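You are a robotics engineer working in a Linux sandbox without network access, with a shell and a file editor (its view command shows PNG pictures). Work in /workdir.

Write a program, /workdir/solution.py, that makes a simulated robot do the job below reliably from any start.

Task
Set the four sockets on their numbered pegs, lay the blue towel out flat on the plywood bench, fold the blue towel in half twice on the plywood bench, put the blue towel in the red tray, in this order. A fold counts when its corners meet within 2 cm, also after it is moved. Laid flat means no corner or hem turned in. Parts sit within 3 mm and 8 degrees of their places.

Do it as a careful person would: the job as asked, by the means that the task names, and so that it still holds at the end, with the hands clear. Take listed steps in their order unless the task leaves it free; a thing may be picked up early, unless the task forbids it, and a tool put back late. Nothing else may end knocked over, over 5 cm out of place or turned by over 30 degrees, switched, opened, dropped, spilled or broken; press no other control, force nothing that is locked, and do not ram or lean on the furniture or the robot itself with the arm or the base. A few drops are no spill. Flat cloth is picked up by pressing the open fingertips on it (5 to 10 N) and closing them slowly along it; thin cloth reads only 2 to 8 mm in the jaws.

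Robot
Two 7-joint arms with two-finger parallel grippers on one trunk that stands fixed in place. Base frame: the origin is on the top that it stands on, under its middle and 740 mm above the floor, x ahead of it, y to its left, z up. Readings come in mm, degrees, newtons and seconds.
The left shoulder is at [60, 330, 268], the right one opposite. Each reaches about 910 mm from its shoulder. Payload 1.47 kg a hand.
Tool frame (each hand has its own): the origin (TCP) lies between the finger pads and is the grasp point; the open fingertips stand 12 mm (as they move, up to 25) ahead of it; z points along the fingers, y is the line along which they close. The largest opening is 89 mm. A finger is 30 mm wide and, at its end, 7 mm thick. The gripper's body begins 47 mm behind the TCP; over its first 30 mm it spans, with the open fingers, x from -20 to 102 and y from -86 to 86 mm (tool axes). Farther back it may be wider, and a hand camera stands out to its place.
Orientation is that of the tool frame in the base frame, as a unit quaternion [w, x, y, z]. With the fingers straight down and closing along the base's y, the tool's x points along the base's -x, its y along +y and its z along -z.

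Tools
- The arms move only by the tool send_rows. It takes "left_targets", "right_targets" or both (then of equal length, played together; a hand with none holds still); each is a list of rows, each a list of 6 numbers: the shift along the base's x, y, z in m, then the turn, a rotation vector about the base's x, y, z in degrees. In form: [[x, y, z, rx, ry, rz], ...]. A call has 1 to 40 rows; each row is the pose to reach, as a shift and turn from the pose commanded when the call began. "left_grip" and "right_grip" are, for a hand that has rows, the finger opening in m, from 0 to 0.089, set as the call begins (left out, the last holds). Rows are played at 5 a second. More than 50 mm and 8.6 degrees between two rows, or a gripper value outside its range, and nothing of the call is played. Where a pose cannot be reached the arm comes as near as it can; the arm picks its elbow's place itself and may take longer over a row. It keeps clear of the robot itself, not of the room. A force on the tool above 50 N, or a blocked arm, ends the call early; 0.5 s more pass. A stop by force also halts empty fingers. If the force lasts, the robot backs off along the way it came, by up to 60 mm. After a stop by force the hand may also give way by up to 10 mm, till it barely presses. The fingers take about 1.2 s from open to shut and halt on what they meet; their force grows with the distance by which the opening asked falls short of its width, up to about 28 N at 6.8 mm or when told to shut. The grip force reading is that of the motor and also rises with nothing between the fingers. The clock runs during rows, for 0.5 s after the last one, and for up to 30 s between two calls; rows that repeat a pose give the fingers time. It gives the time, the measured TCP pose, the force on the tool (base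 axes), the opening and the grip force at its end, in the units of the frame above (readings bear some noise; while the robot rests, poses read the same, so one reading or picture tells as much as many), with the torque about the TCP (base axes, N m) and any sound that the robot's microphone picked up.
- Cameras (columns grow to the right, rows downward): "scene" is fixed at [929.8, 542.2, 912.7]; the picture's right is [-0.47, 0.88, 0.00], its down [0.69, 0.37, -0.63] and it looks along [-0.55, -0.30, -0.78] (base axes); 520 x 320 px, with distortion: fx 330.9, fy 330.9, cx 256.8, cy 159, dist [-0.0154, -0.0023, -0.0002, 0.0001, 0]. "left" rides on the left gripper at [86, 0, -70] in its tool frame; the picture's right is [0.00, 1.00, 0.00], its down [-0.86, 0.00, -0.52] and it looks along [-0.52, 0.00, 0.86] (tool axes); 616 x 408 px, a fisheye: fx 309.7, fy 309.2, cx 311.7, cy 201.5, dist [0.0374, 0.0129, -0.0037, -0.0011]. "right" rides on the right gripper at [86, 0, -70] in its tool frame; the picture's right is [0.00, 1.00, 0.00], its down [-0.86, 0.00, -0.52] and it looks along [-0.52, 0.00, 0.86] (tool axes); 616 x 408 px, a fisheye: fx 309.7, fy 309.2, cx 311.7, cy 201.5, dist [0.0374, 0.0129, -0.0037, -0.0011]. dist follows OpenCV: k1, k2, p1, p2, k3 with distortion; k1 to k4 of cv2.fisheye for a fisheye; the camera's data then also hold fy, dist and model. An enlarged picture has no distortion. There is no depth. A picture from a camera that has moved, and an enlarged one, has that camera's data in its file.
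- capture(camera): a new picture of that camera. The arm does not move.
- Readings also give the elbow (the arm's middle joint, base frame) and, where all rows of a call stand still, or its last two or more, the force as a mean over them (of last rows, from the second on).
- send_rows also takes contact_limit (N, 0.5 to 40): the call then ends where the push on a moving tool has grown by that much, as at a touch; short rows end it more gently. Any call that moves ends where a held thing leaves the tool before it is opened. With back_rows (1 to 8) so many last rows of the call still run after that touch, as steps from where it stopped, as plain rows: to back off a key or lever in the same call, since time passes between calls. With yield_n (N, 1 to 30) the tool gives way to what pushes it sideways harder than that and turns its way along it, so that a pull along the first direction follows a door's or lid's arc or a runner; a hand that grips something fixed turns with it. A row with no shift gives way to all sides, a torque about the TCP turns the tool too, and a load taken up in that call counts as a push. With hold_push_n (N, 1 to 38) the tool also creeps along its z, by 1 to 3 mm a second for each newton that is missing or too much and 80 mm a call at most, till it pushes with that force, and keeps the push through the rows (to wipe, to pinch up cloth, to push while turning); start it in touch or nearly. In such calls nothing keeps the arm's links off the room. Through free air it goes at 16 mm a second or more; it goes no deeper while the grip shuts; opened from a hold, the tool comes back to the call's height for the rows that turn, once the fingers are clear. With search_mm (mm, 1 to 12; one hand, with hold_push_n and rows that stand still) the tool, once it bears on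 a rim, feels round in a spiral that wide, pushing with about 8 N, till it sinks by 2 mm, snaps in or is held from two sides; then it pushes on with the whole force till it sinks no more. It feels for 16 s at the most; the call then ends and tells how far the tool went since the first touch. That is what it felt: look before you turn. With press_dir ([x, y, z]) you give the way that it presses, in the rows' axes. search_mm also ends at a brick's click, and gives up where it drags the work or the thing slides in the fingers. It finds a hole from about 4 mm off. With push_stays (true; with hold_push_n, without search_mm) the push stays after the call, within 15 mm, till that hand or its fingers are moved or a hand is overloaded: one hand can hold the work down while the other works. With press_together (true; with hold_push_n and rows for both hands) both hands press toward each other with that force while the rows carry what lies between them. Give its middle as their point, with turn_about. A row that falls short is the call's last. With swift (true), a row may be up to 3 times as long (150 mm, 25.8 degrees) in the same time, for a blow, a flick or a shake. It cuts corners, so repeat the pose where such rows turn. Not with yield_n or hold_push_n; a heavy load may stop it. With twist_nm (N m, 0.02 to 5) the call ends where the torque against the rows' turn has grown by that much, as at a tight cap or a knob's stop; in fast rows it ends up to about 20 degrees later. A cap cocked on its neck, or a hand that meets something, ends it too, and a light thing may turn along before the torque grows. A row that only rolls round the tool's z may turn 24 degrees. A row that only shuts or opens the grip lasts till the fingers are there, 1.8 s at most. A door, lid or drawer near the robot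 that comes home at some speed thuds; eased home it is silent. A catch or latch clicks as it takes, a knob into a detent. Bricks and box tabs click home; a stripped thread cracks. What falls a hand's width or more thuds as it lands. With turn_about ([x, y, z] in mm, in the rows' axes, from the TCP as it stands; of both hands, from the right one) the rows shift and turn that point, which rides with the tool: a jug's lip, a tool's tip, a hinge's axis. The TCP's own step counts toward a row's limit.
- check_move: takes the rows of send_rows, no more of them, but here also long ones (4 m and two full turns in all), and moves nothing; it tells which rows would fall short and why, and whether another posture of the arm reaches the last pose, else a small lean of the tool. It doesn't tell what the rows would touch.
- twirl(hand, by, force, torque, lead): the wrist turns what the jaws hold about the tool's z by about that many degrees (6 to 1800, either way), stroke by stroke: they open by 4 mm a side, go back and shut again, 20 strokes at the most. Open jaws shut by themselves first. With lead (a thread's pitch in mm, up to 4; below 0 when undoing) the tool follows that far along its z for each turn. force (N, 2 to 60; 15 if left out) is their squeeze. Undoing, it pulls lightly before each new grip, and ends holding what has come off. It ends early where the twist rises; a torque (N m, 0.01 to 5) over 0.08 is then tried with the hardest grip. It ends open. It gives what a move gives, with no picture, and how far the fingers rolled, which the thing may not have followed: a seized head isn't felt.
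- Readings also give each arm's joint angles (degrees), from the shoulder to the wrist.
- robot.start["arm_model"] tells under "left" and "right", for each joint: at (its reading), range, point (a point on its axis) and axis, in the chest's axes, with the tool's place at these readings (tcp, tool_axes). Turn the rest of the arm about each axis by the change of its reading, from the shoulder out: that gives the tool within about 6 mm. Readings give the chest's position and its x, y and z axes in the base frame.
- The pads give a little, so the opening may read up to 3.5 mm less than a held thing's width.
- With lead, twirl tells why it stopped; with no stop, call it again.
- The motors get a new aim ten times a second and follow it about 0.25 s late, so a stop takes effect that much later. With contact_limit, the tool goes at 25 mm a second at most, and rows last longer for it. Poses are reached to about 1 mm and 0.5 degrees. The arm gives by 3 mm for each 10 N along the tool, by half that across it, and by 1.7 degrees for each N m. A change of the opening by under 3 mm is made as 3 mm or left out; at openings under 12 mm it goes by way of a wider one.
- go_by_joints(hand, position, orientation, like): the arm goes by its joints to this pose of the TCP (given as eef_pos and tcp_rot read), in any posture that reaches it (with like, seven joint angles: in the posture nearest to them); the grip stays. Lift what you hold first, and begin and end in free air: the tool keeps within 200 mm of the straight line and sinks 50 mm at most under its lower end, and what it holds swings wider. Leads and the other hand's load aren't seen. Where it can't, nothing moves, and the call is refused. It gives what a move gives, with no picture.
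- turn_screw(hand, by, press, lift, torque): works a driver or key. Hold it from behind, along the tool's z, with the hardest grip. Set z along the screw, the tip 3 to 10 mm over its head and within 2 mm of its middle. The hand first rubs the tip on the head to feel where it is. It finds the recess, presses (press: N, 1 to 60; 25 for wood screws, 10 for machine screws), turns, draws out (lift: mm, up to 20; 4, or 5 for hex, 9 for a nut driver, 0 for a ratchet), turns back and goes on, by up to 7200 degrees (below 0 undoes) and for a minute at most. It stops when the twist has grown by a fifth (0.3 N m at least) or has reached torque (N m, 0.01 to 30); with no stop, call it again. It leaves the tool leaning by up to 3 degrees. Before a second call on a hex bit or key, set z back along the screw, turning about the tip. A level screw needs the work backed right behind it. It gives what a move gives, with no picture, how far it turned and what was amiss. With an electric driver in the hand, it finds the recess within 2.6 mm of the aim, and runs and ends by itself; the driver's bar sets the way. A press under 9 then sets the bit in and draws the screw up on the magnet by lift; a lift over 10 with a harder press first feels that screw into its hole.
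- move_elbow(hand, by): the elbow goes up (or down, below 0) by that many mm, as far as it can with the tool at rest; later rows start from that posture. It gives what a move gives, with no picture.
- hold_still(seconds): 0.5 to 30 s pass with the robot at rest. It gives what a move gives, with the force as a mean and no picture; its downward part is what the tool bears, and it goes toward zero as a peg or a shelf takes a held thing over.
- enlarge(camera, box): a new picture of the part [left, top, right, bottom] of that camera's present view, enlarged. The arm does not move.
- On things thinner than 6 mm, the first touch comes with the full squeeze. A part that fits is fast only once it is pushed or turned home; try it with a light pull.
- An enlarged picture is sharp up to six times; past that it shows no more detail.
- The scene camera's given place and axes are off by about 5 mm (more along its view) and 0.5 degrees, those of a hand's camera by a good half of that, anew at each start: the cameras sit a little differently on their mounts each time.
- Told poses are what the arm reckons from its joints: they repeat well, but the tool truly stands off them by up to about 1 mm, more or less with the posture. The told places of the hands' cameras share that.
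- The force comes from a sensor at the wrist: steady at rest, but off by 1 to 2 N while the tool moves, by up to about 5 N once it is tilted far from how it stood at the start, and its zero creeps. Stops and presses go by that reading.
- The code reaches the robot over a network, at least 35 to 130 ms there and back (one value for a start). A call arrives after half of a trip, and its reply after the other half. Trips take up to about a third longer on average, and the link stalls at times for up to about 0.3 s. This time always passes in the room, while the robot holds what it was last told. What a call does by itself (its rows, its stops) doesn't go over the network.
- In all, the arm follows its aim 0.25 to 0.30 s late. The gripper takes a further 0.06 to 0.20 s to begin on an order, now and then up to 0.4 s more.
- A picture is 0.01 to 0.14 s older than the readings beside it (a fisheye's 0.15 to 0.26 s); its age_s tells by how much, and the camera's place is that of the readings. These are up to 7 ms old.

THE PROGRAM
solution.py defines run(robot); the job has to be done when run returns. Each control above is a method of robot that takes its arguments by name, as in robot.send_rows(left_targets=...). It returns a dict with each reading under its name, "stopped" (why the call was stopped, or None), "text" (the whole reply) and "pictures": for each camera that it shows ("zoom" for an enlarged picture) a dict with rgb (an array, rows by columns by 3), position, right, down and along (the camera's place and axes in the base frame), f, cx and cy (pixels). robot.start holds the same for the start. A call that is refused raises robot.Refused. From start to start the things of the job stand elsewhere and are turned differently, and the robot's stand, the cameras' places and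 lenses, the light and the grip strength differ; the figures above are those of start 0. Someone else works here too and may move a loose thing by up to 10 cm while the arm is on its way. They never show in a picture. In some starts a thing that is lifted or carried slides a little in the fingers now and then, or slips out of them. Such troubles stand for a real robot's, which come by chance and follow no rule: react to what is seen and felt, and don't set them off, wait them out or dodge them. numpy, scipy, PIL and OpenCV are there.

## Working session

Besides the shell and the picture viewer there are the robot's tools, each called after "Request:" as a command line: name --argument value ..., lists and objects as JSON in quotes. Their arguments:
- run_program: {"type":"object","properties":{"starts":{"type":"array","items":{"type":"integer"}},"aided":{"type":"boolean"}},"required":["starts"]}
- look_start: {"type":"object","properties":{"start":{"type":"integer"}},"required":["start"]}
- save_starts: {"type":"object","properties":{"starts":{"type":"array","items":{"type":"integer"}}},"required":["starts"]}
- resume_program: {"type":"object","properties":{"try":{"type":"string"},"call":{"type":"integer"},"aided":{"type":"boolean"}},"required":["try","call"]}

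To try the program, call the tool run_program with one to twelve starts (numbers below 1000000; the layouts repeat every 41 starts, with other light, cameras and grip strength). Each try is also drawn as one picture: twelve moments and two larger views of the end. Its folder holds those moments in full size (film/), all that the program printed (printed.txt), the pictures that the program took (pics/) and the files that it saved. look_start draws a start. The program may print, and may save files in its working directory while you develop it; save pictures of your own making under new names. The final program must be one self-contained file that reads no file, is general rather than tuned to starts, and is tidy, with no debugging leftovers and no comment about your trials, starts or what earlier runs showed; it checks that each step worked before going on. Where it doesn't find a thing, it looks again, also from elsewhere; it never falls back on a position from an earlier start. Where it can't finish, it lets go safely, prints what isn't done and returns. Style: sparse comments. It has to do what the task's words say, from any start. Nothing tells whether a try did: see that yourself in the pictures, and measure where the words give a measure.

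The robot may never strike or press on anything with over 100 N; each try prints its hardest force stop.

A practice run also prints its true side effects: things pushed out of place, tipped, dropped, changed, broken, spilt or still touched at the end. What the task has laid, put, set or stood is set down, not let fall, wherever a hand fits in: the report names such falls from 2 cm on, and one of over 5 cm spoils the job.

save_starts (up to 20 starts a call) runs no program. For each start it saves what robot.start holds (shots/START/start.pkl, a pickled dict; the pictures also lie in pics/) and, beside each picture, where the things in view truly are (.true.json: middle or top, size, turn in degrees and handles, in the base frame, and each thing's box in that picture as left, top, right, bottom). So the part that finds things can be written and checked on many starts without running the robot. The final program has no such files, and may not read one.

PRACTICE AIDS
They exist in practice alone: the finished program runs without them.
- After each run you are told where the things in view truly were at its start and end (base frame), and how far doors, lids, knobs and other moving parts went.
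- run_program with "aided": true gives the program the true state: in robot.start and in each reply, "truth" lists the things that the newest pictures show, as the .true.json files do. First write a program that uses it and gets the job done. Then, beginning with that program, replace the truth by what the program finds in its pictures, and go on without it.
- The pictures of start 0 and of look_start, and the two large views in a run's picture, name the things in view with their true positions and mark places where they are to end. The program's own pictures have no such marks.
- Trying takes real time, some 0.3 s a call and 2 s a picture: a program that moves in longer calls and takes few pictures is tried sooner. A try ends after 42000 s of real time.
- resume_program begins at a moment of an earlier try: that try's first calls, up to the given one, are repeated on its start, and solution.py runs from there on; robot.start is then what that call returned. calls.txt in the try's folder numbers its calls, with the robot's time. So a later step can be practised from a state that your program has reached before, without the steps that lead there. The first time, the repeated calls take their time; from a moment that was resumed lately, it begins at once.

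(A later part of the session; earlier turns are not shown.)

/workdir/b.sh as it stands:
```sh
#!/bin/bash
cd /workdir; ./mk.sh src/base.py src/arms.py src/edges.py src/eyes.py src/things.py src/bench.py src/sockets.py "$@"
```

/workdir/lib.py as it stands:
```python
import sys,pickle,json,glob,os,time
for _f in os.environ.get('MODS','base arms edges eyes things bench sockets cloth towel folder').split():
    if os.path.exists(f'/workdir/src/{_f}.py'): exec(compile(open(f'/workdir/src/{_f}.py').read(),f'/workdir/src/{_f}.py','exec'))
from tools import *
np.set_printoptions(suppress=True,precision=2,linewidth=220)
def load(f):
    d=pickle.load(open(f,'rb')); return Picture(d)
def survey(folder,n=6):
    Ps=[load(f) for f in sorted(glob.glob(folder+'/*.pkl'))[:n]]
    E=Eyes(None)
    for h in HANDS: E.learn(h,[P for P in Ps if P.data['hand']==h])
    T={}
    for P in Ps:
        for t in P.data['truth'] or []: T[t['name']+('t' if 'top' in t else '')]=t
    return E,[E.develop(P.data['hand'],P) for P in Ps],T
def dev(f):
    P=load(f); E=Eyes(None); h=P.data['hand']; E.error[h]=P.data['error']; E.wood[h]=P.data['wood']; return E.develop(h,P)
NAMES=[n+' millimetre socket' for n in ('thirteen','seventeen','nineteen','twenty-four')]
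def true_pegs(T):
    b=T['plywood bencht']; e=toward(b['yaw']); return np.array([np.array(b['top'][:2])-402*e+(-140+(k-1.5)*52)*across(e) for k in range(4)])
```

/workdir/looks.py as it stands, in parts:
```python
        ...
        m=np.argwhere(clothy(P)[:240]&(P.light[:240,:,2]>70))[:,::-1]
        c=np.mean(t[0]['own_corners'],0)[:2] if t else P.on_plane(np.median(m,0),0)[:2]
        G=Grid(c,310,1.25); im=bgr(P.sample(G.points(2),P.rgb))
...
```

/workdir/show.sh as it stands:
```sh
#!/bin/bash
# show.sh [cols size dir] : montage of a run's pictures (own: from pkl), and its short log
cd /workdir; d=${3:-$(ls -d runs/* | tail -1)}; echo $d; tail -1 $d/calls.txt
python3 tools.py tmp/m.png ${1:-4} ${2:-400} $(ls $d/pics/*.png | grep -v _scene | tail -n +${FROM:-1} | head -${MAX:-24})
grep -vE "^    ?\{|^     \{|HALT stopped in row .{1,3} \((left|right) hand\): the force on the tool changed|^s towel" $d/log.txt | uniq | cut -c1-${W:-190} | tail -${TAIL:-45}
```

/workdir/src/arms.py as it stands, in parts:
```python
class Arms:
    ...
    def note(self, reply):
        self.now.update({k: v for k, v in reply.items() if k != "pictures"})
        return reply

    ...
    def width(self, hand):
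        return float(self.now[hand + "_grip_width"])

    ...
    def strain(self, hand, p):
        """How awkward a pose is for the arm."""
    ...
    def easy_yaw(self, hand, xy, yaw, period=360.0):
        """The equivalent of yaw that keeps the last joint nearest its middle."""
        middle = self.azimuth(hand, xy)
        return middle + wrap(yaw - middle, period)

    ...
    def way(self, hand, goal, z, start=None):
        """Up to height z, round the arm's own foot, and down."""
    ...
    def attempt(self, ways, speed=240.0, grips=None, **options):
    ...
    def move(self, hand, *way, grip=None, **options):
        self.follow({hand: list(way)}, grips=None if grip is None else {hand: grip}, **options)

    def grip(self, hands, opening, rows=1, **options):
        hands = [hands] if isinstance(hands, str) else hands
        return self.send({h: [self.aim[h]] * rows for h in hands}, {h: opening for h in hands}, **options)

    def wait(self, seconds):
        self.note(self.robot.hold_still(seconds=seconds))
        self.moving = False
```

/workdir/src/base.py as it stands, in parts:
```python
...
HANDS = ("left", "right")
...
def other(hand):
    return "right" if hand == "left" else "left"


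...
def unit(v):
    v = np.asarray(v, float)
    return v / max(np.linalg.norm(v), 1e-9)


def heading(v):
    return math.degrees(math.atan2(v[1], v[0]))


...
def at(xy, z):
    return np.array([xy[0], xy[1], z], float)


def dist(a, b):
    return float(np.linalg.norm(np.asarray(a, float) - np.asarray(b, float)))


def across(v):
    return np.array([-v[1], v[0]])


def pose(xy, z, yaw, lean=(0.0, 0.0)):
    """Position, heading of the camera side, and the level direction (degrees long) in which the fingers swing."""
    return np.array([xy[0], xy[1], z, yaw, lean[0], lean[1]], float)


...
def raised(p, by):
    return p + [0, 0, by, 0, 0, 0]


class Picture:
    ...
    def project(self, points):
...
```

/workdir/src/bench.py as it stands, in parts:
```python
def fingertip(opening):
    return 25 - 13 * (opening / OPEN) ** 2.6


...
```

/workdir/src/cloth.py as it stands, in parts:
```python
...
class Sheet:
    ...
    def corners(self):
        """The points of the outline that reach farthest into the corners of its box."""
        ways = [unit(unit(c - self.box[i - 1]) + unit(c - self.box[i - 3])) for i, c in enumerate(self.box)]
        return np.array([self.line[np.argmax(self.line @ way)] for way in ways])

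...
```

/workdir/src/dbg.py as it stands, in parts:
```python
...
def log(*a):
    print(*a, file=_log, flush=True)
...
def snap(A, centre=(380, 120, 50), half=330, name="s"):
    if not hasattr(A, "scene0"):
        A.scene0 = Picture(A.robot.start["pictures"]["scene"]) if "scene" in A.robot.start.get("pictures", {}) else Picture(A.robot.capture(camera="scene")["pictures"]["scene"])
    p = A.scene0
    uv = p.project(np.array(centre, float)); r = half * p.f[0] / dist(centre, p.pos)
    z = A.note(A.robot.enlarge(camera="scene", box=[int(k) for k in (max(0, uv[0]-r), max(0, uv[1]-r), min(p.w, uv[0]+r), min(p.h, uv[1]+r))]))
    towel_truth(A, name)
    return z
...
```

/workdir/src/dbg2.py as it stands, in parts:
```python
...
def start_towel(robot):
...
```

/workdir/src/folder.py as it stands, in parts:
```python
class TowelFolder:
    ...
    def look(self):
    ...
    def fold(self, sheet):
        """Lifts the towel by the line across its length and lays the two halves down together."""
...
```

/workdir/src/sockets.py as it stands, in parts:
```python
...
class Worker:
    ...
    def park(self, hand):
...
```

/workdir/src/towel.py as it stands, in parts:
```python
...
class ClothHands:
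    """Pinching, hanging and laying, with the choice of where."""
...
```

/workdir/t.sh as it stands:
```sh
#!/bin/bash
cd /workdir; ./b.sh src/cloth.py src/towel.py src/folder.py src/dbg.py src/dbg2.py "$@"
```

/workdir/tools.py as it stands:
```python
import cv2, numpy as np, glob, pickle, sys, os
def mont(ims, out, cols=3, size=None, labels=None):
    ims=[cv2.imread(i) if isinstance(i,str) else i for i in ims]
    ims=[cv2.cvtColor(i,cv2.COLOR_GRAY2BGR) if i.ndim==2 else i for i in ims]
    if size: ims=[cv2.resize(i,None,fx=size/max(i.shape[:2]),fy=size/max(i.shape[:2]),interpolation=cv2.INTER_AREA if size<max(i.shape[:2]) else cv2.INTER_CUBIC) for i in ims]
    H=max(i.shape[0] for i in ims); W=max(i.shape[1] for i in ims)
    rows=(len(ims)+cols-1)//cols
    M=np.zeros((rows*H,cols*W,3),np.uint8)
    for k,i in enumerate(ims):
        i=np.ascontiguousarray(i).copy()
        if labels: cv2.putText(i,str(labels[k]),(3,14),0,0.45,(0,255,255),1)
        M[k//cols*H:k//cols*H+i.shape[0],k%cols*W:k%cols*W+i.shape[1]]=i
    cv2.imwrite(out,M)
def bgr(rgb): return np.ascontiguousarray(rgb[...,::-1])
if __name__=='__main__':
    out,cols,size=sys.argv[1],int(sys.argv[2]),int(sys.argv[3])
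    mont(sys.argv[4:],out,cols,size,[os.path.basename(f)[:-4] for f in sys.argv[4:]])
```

View /workdir/tmp/m.png

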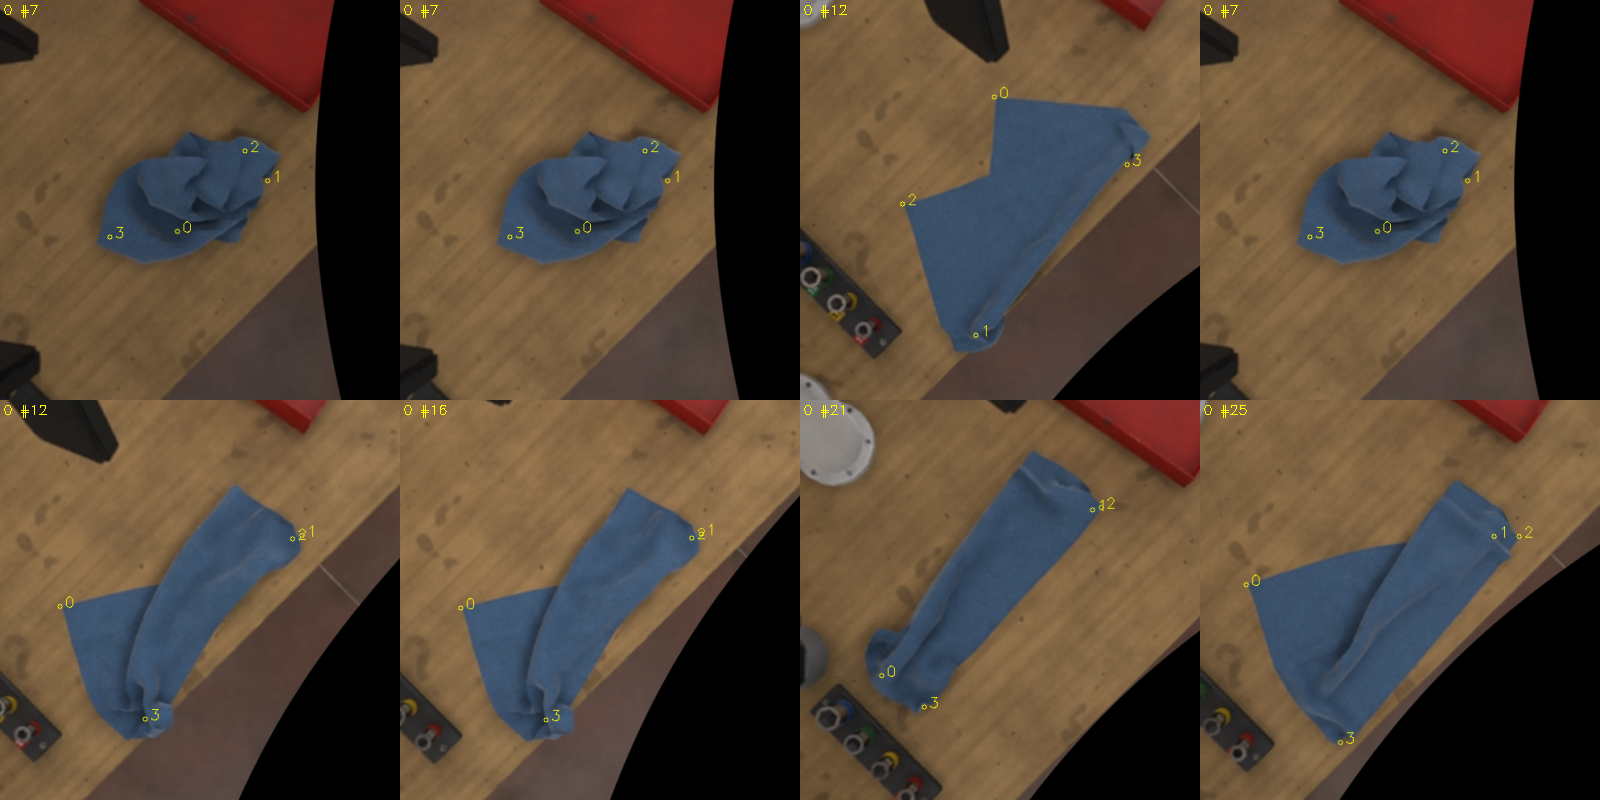

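```bash
cd /workdir; cat > exp/e22.py <<'E'
def run(robot):
    F = start_towel(robot); A = F.arms
    for n in range(3):
        s = F.look()
        if n < 2: F.fold(s)
E
./t.sh exp/e22.py; cat mk.sh
```

```text
#!/bin/bash
# usage: mk.sh file...  (concatenate into solution.py)
cd /workdir
: > solution.py
for f in "$@"; do cat $f >> solution.py; printf '\n\n' >> solution.py; done
python3 -m py_compile solution.py
```

Request:
resume_program --try "026_start17" --call 160 --aided true

```text
start 17: the program ran to its end; ended at 362 s after 76 calls; force stops 0; side effects: none; picture: runs/038_start17/film.png
truly, at the start (base frame, mm): thirteen millimetre socket middle [343.0, -196.0, 19.0], turned -128.0 degrees; seventeen millimetre socket middle [368.0, -134.0, 19.0], turned 174.0 degrees; nineteen millimetre socket middle [84.0, -220.0, 19.0], turned 65.0 degrees; twenty-four millimetre socket middle [267.0, -134.0, 19.0], turned -107.0 degrees; blue towel middle [312.0, 106.0, 16.0], its own corners [[297.0, 49.0, 1.0], [398.0, 173.0, 1.0], [345.0, 195.0, 23.0], [218.0, 18.0, 1.0]], 24% lying open; plywood bench top [150.0, 100.0, 0.0], turned 90.0 degrees; red tray top [301.0, 484.0, 4.0], turned 102.0 degrees
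truly, at the end (base frame, mm): thirteen millimetre socket middle [369.0, -302.0, 31.0], turned -180.0 degrees; seventeen millimetre socket middle [316.0, -302.0, 31.0], turned 179.0 degrees; nineteen millimetre socket middle [265.0, -302.0, 31.0], turned 0.0 degrees; twenty-four millimetre socket middle [213.0, -302.0, 31.0], turned -90.0 degrees; blue towel middle [376.0, -82.0, 12.0], its own corners [[334.0, -79.0, 1.0], [430.0, 33.0, 10.0], [453.0, 45.0, 1.0], [479.0, -99.0, 1.0]], 30% lying open; plywood bench top [150.0, 100.0, 0.0], turned 90.0 degrees; red tray top [301.0, 484.0, 4.0], turned 102.0 degrees
```

```bash
cd /workdir; FROM=7 W=230 TAIL=60 ./show.sh 5 320
```

```text
runs/038_start17
236 361.8 s capture
[252.1 #7] LOOK Sheet(area 95.4 box 453x293 hid 0 ([ 437. -249.] a95 f6) ([473. 195.] a91 f3) ([188. 207.] a99 f9) ([ 156. -220.] a93 f6)) misfit [13, 78, 129]
 T [[150, -224, 1], [193, 215, 1], [475, 198, 1], [438, -248, 13]] 0.98 16.0 01,23,03,12,02,13: [441, 448, 289, 283, 533, 524]
   impossible {'left': '[191.5  -6.4  24.   -4.5   0.   -0. ]', 'right': '[437.1 -25.8  24.   -4.5   0.   -0. ]'} row 5: the arm would meet the other arm; short by 131.0 mm and 11.0 de
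[282.8 #9 cpu0.3] take  -> None
[288.6 #9 cpu0.0] hoist  -> 249.19
[299.2 #9 cpu0.2] lay  -> ([ 240. -100.], 150, [-0.5 -0.9])
[309.6 #10] LOOK Sheet(area 48.9 box 300x227 hid 0 ([476.   8.] a90 f4) ([220. 146.] a96 f6) ([112. -40.] a88 f2) ([ 369. -186.] a87 f4)) misfit [91, 8, 50]
 T [[218, 145, 4], [227, 148, 1], [479, 9, 1], [475, 6, 1]] 0.51 14.0 01,23,03,12,02,13: [10, 5, 292, 288, 294, 286]
[338.4 #12 cpu0.3] take  -> None
[342.1 #12 cpu0.0] hoist  -> 160.84
[351.9 #12 cpu0.2] lay  -> ([300. -40.], 80, [-1.   0.2])
[361.7 #13] LOOK Sheet(area 29.1 box 274x195 hid 0 ([ 477. -100.] a109 f12) ([453.  43.] a91 f4) ([315.  76.] a87 f3) ([ 281. -137.] a116 f12) ([ 404. -219.] a85 f10)) misfit [156, 74, 44]
 T [[334, -79, 1], [430, 33, 10], [453, 45, 1], [479, -99, 1]] 0.3 41.0 01,23,03,12,02,13: [148, 146, 146, 27, 172, 141]
```

View /workdir/tmp/m.png

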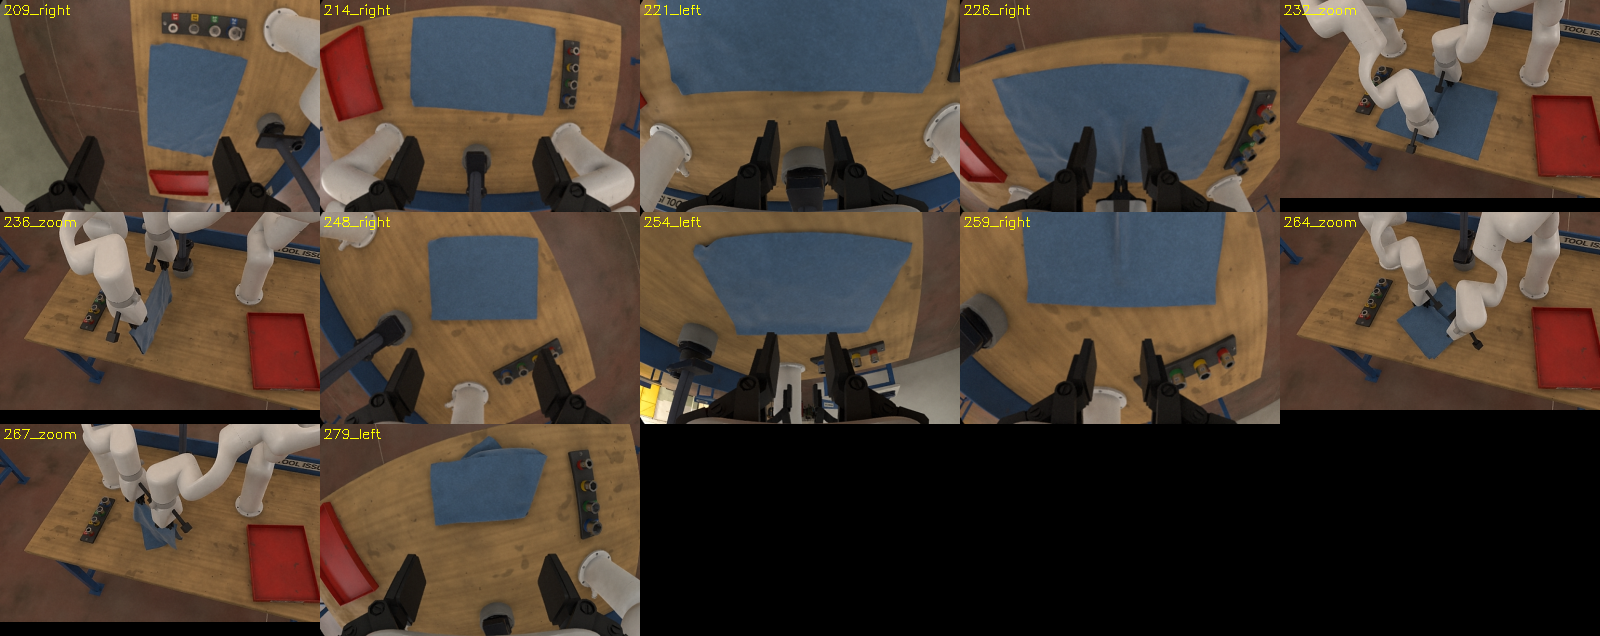

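```bash
cd /workdir; grep -E "hold_push|^s towel|HALT" runs/038_start17/log.txt | cut -c1-260 | tail -24; python3 tools.py tmp/m.png 3 520 runs/038_start17/pics/{264,267}_zoom.png runs/038_start17/pics/279_left.png
```

```text
   HALT stopped in row 2 (left hand): the force on the tool changed by as much as was asked; the commanded pose now lies on the row's line, as far along as th  {'contact_limit': 4} l t 265.8 [188.8  -7.3  26.3] [-5. -0.  0.] F [-0.1  0.4  1.5] w 35.6 0.5 q [ 8
    {'left': 0} {'hold_push_n': 7, 'press_dir': [0, 0, -1]} l t 271.7 [189.3  -8.   26.1] [-5. -0.  0.] F [-0.2  1.6  6.9] w 2.8 5.0 q [ 83   5 -14 151   4  24  62] ez 554.8
   HALT stopped in row 2 (right hand): the force on the tool changed by as much as was asked; the commanded pose now lies on the row's line, as far along as t  {'contact_limit': 4} r t 276.9 [427.3 -27.6  26.4] [-5.  0. -0.] F [ 0.3 -0.1  1.5] w 36.4 0.2 q [  
    {'right': 0} {'hold_push_n': 7, 'press_dir': [0, 0, -1]} r t 282.8 [428.2 -25.7  26.3] [-4.  0. -0.] F [-1.2 -0.6  8.6] w 2.5 9.2 q [  7  25  32 126 -24  35  61] ez 514.8
s towel [[153, -210, 1], [186, 198, 1], [475, 184, 1], [443, -231, 13]] 0.92 17.0
   HALT stopped in row 1 (left hand): the force on the tool changed by as much as was asked; the commanded pose now lies on the row's line, as far along as th  {'contact_limit': 2.2} l t 287.5 [185.4  -7.7 267. ] [-5. -0.  0.] F [ 0.2  0.4 -0.5] w 2.8 5.0 q [ 
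   HALT stopped in row 1 (left hand): the force on the tool changed by as much as was asked; the commanded pose now lies on the row's line, as far along as th  {'contact_limit': 2.2} r t 287.5 [431.2 -27.5 263.2] [-4. -0. -0.] F [-0.5 -0.1  0. ] w 2.5 9.0 q [ 
   HALT stopped in row 1 (left hand): the force on the tool changed by as much as was asked; the commanded pose now lies on the row's line, as far along as th  {'contact_limit': 2.2} l t 288.6 [184.3  -6.8 267.1] [-5. -0.  0.] F [ 2.   0.3 -0.4] w 2.8 4.8 q [ 
   HALT stopped in row 1 (left hand): the force on the tool changed by as much as was asked; the commanded pose now lies on the row's line, as far along as th  {'contact_limit': 2.2} r t 288.6 [432.7 -27.7 264. ] [-4. -0. -0.] F [-1.6  0.1  0.3] w 2.5 9.4 q [ 
s towel [[168, -13, 34], [176, -11, 34], [459, -30, 26], [456, -40, 31]] 0.05 255.0
   HALT stopped in row 2 (left hand): the force on the tool changed by as much as was asked; the commanded pose now lies on the row's line, as far along as th  {'contact_limit': 4} l t 321.5 [340.7  61.8  30.7] [ 60. -12. -21.] F [0.3 0.5 1.5] w 36.4 0.2 q [ 8
    {'left': 0} {'hold_push_n': 7, 'press_dir': [0, 0, -1]} l t 327.4 [340.4  61.4  30.7] [ 60. -12. -21.] F [-0.5 -0.1  5.5] w 3.1 6.1 q [ 81  13 -45 144  59  40  46] ez 544.0
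   HALT stopped in row 2 (right hand): the force on the tool changed by as much as was asked; the commanded pose now lies on the row's line, as far along as t  {'contact_limit': 4} r t 332.6 [254.2 -92.8  26.8] [60. -0. -0.] F [0.1 0.6 1.9] w 36.4 0.7 q [ 27  
    {'right': 0} {'hold_push_n': 7, 'press_dir': [0, 0, -1]} r t 338.4 [254.4 -93.1  26.9] [60.  0.  0.] F [ 0.5 -0.7  5.2] w 3.1 4.5 q [ 27  -4  25 162   5  22 -13] ez 564.1
s towel [[236, 138, 3], [244, 141, 1], [467, 13, 1], [471, -5, 1]] 0.46 22.0
   HALT stopped in row 1 (left hand): the force on the tool changed by as much as was asked; the commanded pose now lies on the row's line, as far along as th  {'contact_limit': 2.2} l t 342.1 [333.2  49.2 193. ] [60. -0. -0.] F [0.6 1.1 0.5] w 2.5 3.7 q [ 96 
   HALT stopped in row 1 (left hand): the force on the tool changed by as much as was asked; the commanded pose now lies on the row's line, as far along as th  {'contact_limit': 2.2} r t 342.1 [254.5 -91.3 188.4] [60. -0.  0.] F [-0.5 -1.  -1.3] w 2.8 4.0 q [ 
s towel [[233, 39, 3], [330, 88, 47], [363, 78, 40], [380, -53, 1]] 0.18 185.0
```

View /workdir/tmp/m.png

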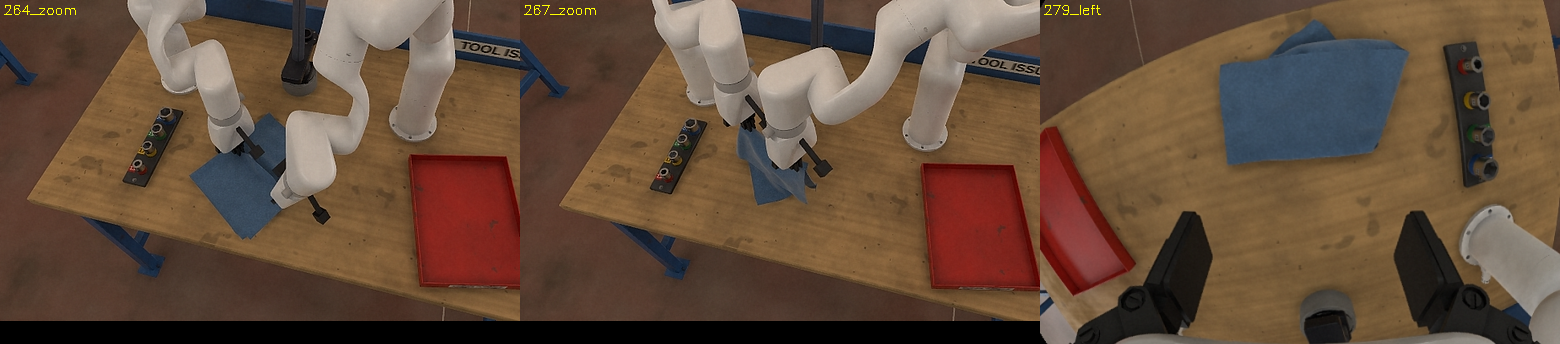

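```bash
cd /workdir; grep -n "" runs/038_start17/calls.txt | sed -n 198,208p; cat > exp/e23.py <<'E'
def run(robot):
    W = Worker(robot); A = W.arms; H = ClothHands(W)
    snap(A, (300, 0, 0), 250)
    W.park("right"); hand = "left"
    trials = [(36, 7, 0), (36, 10, 0), (60, 7, 0), (60, 10, 0), (36, 14, 0), (50, 10, 90), (36, 7, 90), (80, 10, 0), (25, 10, 0), (50, 5, 0)]
    e = unit(corners(A)[2, :2] - corners(A)[1, :2]); inward = -across(e)
    for n, (opening, force, turn) in enumerate(trials):
        C = corners(A); pair = ((0, 1), (2, 3))[n % 2]; along = e * (1, -1)[n % 2]
        c = C[list(pair), :2].mean(0)
        xy = c + (opening / 2 + 12) * along + 20 * inward if turn == 0 else c + 22 * along + (opening / 2 + 8) * inward
        p = pose(xy, fingertip(opening), A.easy_yaw(hand, xy, heading(along) + turn + 90, 180))
        A.move(hand, *A.way(hand, raised(p, 16), 90), grip=opening)
        A.attempt({hand: [raised(p, -5)]}, contact_limit=4)
        A.grip(hand, 0, rows=2, hold_push_n=force, press_dir=[0, 0, -1])
        w = A.width(hand); p = A.aim[hand]
        A.move(hand, raised(p, 70), speed=100); snap(A, at(xy, 30), 120)
        log("TRIAL", opening, force, turn, "w", w, A.width(hand), "z", corners(A)[list(pair), 2], "gap", dist(*corners(A)[list(pair)]))
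        A.move(hand, raised(p, 4), speed=100); A.grip(hand, 40); A.move(hand, raised(p, 70)); snap(A, at(xy, 0), 120)
        log("TRIAL   after", dist(*corners(A)[list(pair)]))
E
./t.sh exp/e23.py
```

```text
198:198 289.0 s check_move
199:199 291.3 s send_rows
200:200 292.4 s hold_still
201:201 296.7 s send_rows
202:202 297.9 s send_rows
203:203 299.2 s send_rows
204:204 304.9 s send_rows
205:205 305.0 s check_move
206:206 308.5 s send_rows
207:207 309.6 s hold_still
208:208 309.7 s capture
```

Request:
resume_program --try "038_start17" --call 208 --aided true

```text
start 17: the program ran to its end; ended at 448 s after 94 calls; force stops 0; side effects: none; picture: runs/039_start17/film.png
truly, at the start (base frame, mm): thirteen millimetre socket middle [343.0, -196.0, 19.0], turned -128.0 degrees; seventeen millimetre socket middle [368.0, -134.0, 19.0], turned 174.0 degrees; nineteen millimetre socket middle [84.0, -220.0, 19.0], turned 65.0 degrees; twenty-four millimetre socket middle [267.0, -134.0, 19.0], turned -107.0 degrees; blue towel middle [312.0, 106.0, 16.0], its own corners [[297.0, 49.0, 1.0], [398.0, 173.0, 1.0], [345.0, 195.0, 23.0], [218.0, 18.0, 1.0]], 24% lying open; plywood bench top [150.0, 100.0, 0.0], turned 90.0 degrees; red tray top [301.0, 484.0, 4.0], turned 102.0 degrees
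truly, at the end (base frame, mm): thirteen millimetre socket middle [369.0, -302.0, 31.0], turned -180.0 degrees; seventeen millimetre socket middle [316.0, -302.0, 31.0], turned 179.0 degrees; nineteen millimetre socket middle [265.0, -302.0, 31.0], turned 0.0 degrees; twenty-four millimetre socket middle [213.0, -302.0, 31.0], turned -90.0 degrees; blue towel middle [360.0, 67.0, 10.0], its own corners [[310.0, 209.0, 1.0], [330.0, 195.0, 3.0], [477.0, 105.0, 1.0], [410.0, 112.0, 25.0]], 33% lying open; plywood bench top [150.0, 100.0, 0.0], turned 90.0 degrees; red tray top [301.0, 484.0, 4.0], turned 102.0 degrees; red tray middle [301.0, 484.0, 15.0], turned 102.0 degrees
```

```bash
cd /workdir; d=$(ls -d runs/* | tail -1); grep TRIAL $d/log.txt; tail -3 $d/printed.txt;  FROM=1 TAIL=1 ./show.sh 6 266
```

```text
TRIAL 36 7 0 w 3.6 3.6 z [64. 65.] gap 4.123105625617661
TRIAL   after 4.123105625617661
TRIAL 36 10 0 w 2.8 2.8 z [59. 56.] gap 5.0990195135927845
TRIAL   after 18.411952639521967
TRIAL 60 7 0 w 11.2 10.9 z [ 1. 56.] gap 72.04165461731151
TRIAL   after 45.32107677449864
TRIAL 60 10 0 w 5.3 4.5 z [56. 38.] gap 27.09243436828813
TRIAL   after 27.94637722496424
TRIAL 36 14 0 w 8.4 3.1 z [ 6. 78.] gap 88.5945822271317
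TRIAL   after 35.91656999213594
TRIAL 50 10 90 w 10.1 9.2 z [43.  1.] gap 66.07571414672717
TRIAL   after 51.487862647424
TRIAL 36 7 90 w 1.7 1.7 z [ 2. 43.] gap 55.767373974394744
TRIAL   after 33.896902513356586
TRIAL 80 10 0 w 5.3 4.8 z [39. 26.] gap 41.2189276910499
TRIAL   after 67.27555276621665
TRIAL 25 10 0 w 2.5 2.5 z [ 1. 59.] gap 66.88049042882386
TRIAL   after 25.13961017995307
TRIAL 50 5 0 w 12.0 10.9 z [13. 85.] gap 76.22335600063802
TRIAL   after 71.5122367151245
runs/039_start17
302 448.3 s enlarge
TRIAL   after 71.5122367151245
```

View /workdir/tmp/m.png

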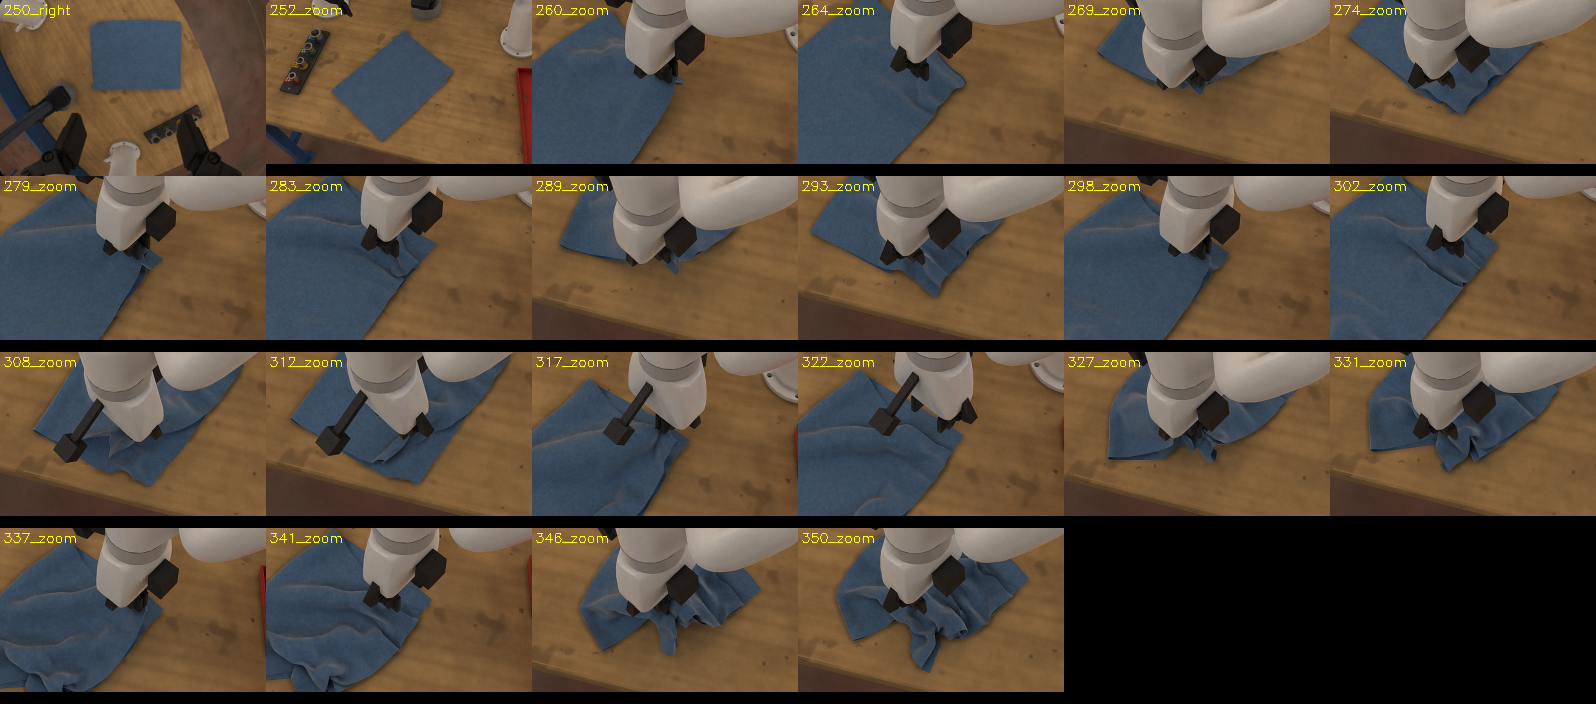

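```bash
cd /workdir; cat > exp/e24.py <<'E'
def run(robot):
    W = Worker(robot); A = W.arms
    snap(A, (300, 0, 0), 250)
    Q = np.array([(476, 8), (220, 146), (112, -40), (369, -186)], float)
    spots = [(0, 0.5), (1, 0.45), (3, 0.55), (0, 0.15), (0, 0.85)]
    for (side, t), (opening, force, inset) in zip(spots, TRIALS):
        a, b = Q[side], Q[(side + 1) % 4]; inward = across(unit(b - a))
        xy = a + t * (b - a) + inset * inward
        opts = [(A.strain(h, p), h, p) for h in HANDS for p in [pose(xy, fingertip(opening), A.easy_yaw(h, xy, heading(-inward)))]]
        c, hand, p = min(opts, key=lambda o: o[0])
        if c == math.inf: log("TRIAL skip"); continue
        W.park(other(hand))
        A.move(hand, *A.way(hand, raised(p, 16), 130), grip=opening)
        A.attempt({hand: [raised(p, -5)]}, contact_limit=4)
        A.grip(hand, 0, rows=2, hold_push_n=force, press_dir=[0, 0, -1])
        w = A.width(hand); p = A.aim[hand]; f = A.force(hand)[2]
        A.move(hand, raised(p, 50), speed=100); A.wait(0.5)
        A.note(robot.enlarge(camera=hand, box=[212, 170, 412, 370]))
        log("TRIAL", hand, side, t, opening, force, inset, "F", f, "z", p[2].round(1), "w", w, A.width(hand), A.now[hand + "_grip_force"])
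        A.move(hand, raised(p, 4), speed=100); A.grip(hand, 40); A.move(hand, raised(p, 70))
    snap(A, (300, 0, 0), 250)
E
echo 'TRIALS=[(36,7,22)]*5' > tmp/v.py; ./t.sh tmp/v.py exp/e24.py
```

```text
(no output)
```

Request:
resume_program --try "038_start17" --call 208 --aided true

```text
start 17: the program ran to its end; ended at 407 s after 53 calls; force stops 0; side effects: none; picture: runs/040_start17/film.png
truly, at the start (base frame, mm): thirteen millimetre socket middle [343.0, -196.0, 19.0], turned -128.0 degrees; seventeen millimetre socket middle [368.0, -134.0, 19.0], turned 174.0 degrees; nineteen millimetre socket middle [84.0, -220.0, 19.0], turned 65.0 degrees; twenty-four millimetre socket middle [267.0, -134.0, 19.0], turned -107.0 degrees; blue towel middle [312.0, 106.0, 16.0], its own corners [[297.0, 49.0, 1.0], [398.0, 173.0, 1.0], [345.0, 195.0, 23.0], [218.0, 18.0, 1.0]], 24% lying open; plywood bench top [150.0, 100.0, 0.0], turned 90.0 degrees; red tray top [301.0, 484.0, 4.0], turned 102.0 degrees
truly, at the end (base frame, mm): thirteen millimetre socket middle [369.0, -302.0, 31.0], turned -180.0 degrees; seventeen millimetre socket middle [316.0, -302.0, 31.0], turned 179.0 degrees; nineteen millimetre socket middle [265.0, -302.0, 31.0], turned 0.0 degrees; twenty-four millimetre socket middle [213.0, -302.0, 31.0], turned -90.0 degrees; blue towel middle [308.0, 4.0, 4.0], its own corners [[249.0, 167.0, 5.0], [226.0, 148.0, 1.0], [481.0, 32.0, 4.0], [481.0, 37.0, 1.0]], 48% lying open; plywood bench top [150.0, 100.0, 0.0], turned 90.0 degrees; red tray top [301.0, 484.0, 4.0], turned 102.0 degrees; red tray middle [301.0, 484.0, 15.0], turned 102.0 degrees
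```

```bash
cd /workdir; echo 'TRIALS=[(42,10,26)]*5' > tmp/v.py; ./t.sh tmp/v.py exp/e24.py
```

```text
(no output)
```

Request:
resume_program --try "038_start17" --call 208 --aided true

```text
start 17: the program ran to its end; ended at 414 s after 53 calls; force stops 0; side effects: none; picture: runs/041_start17/film.png
truly, at the start (base frame, mm): thirteen millimetre socket middle [343.0, -196.0, 19.0], turned -128.0 degrees; seventeen millimetre socket middle [368.0, -134.0, 19.0], turned 174.0 degrees; nineteen millimetre socket middle [84.0, -220.0, 19.0], turned 65.0 degrees; twenty-four millimetre socket middle [267.0, -134.0, 19.0], turned -107.0 degrees; blue towel middle [312.0, 106.0, 16.0], its own corners [[297.0, 49.0, 1.0], [398.0, 173.0, 1.0], [345.0, 195.0, 23.0], [218.0, 18.0, 1.0]], 24% lying open; plywood bench top [150.0, 100.0, 0.0], turned 90.0 degrees; red tray top [301.0, 484.0, 4.0], turned 102.0 degrees
truly, at the end (base frame, mm): thirteen millimetre socket middle [369.0, -302.0, 31.0], turned -180.0 degrees; seventeen millimetre socket middle [316.0, -302.0, 31.0], turned 179.0 degrees; nineteen millimetre socket middle [265.0, -302.0, 31.0], turned 0.0 degrees; twenty-four millimetre socket middle [213.0, -302.0, 31.0], turned -90.0 degrees; blue towel middle [302.0, 5.0, 3.0], its own corners [[223.0, 167.0, 7.0], [246.0, 162.0, 1.0], [460.0, 40.0, 2.0], [479.0, 27.0, 1.0]], 50% lying open; plywood bench top [150.0, 100.0, 0.0], turned 90.0 degrees; red tray top [301.0, 484.0, 4.0], turned 102.0 degrees; red tray middle [301.0, 484.0, 15.0], turned 102.0 degrees
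```

```bash
cd /workdir; P=""; for d in $(ls -d runs/* | tail -2); do grep TRIAL $d/log.txt; tail -1 $d/printed.txt; P="$P $(ls $d/pics/*zoom.png | tail -n +2)"; done; python3 tools.py tmp/m.png 6 266 $P
```

```text
TRIAL right 0 0.5 36 7 22 F 7.9 z 27.3 w 3.1 3.1 26.1
TRIAL right 1 0.45 36 7 22 F 5.9 z 28.5 w 2.5 2.5 9.4
TRIAL left 3 0.55 36 7 22 F 7.3 z 27.6 w 2.5 2.5 27.1
TRIAL right 0 0.15 36 7 22 F 5.5 z 27.4 w 2.8 2.5 8.1
TRIAL right 0 0.85 36 7 22 F 6.3 z 27.6 w 3.9 2.0 26.9
TRIAL right 0 0.5 42 10 26 F 9.3 z 27.4 w 3.9 3.9 5.7
TRIAL right 1 0.45 42 10 26 F 9.5 z 27.6 w 3.6 3.6 7.2
TRIAL left 3 0.55 42 10 26 F 9.0 z 27.6 w 5.3 5.3 16.6
TRIAL right 0 0.15 42 10 26 F 9.4 z 27.2 w 2.8 2.5 8.1
TRIAL right 0 0.85 42 10 26 F 10.1 z 27.1 w 2.8 2.5 11.9
```

View /workdir/tmp/m.png

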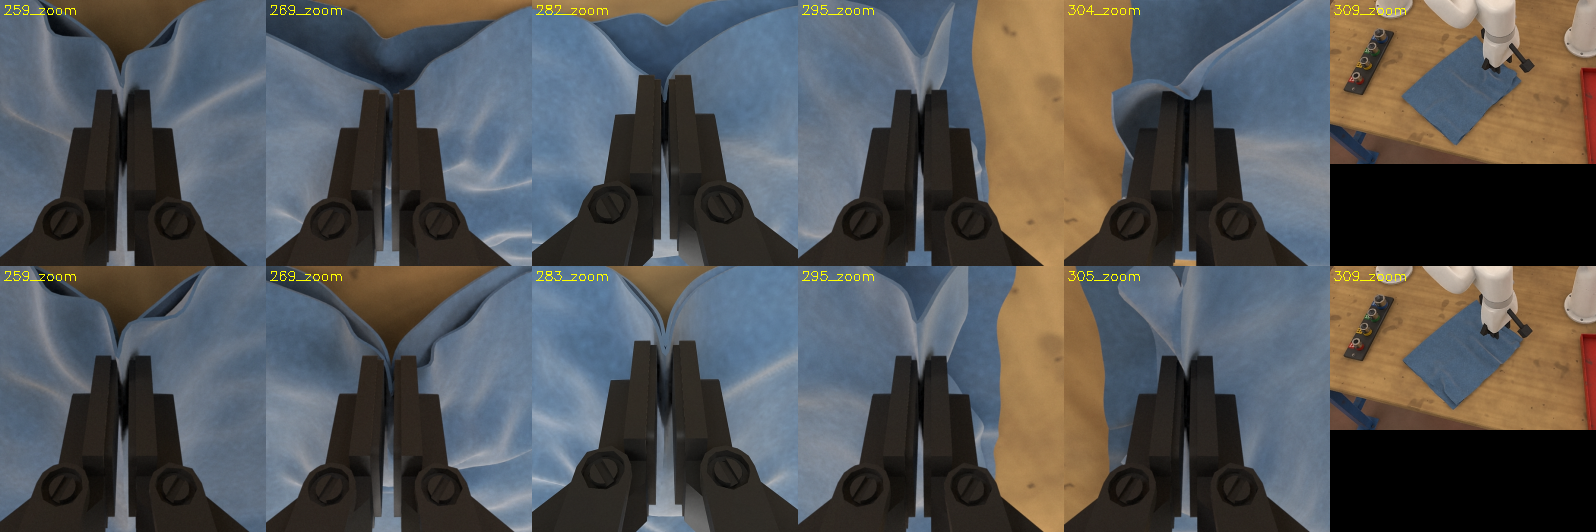

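```bash
cd /workdir; ls runs/037_start0/*.pkl | sed -n 7,26p | xargs -n1 basename | tr '\n' ' '; ls runs/036_start0/*.pkl | sed -n 7,26p | xargs -n1 basename | tr '\n' ' '; python3 - <<'E'
from lib import *
ims=[];lab=[]
for f in sorted(glob.glob('runs/036_start0/*.pkl'))[7:10]+sorted(glob.glob('runs/037_start0/*.pkl'))[7:10]+sorted(glob.glob('runs/037_start0/*.pkl'))[16:19]:
    P=load(f); im=bgr(P.rgb).copy()
    t=[t for t in P.data['truth'] or [] if 'towel' in t['name']]
    if t:
        for k,q in enumerate(t[0]['own_corners']):
            u=P.project(np.array(q,float)).round().astype(int); cv2.circle(im,tuple(u.tolist()),3,(0,255,255),1); cv2.putText(im,str(k),(int(u[0])+6,int(u[1])),0,0.6,(0,255,255),1)
        print(f, P.data['tcp'].round(), np.array(t[0]['own_corners']).astype(int).tolist())
    ims.append(im); lab.append(f[5:])
mont(ims,'tmp/m.png',3,530,lab)
E
```

```text
007_left.pkl 008_right.pkl 009_left.pkl 010_left.pkl 011_left.pkl 012_left.pkl 013_left_zoom.pkl 014_left_zoom.pkl 015_left.pkl 016_left.pkl 017_left_zoom.pkl 018_left_zoom.pkl 019_left.pkl 020_right.pkl 021_left.pkl 022_left_zoom.pkl 023_left.pkl 024_right.pkl 025_left.pkl 007_left.pkl 008_left.pkl 009_right.pkl 010_right.pkl 011_left.pkl 012_left.pkl 013_left_zoom.pkl 014_m.pkl 015_left_zoom.pkl 016_m.pkl runs/036_start0/008_left.pkl [321.  84. 151.] [[408, 83, 1], [549, 162, 1], [514, 208, 23], [303, 75, 1]]
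runs/036_start0/009_right.pkl [324. 119. 150.] [[429, 217, 5], [296, 15, 4], [295, 236, 1], [390, 277, 206]]
runs/036_start0/010_right.pkl [282.  21. 150.] [[429, 217, 5], [296, 15, 4], [295, 236, 1], [390, 277, 206]]
runs/037_start0/008_right.pkl [305.  75. 150.] [[408, 83, 1], [549, 162, 1], [514, 208, 23], [303, 75, 1]]
runs/037_start0/009_left.pkl [251. -57. 151.] [[379, -149, 1], [230, -21, 1], [234, -41, 3], [344, -198, 239]]
runs/037_start0/010_left.pkl [236. -43. 151.] [[379, -149, 1], [230, -21, 1], [234, -41, 3], [344, -198, 239]]
runs/037_start0/017_left_zoom.pkl [336.  39. 396.] [[227, -2, 2], [601, 112, 1], [586, 106, 12], [359, -176, 19]]
runs/037_start0/018_left_zoom.pkl [336.  39. 396.] [[227, -2, 2], [601, 112, 1], [586, 106, 12], [359, -176, 19]]
runs/037_start0/019_left.pkl [472. 140. 146.] [[227, -2, 2], [601, 112, 1], [586, 106, 12], [359, -176, 19]]
```

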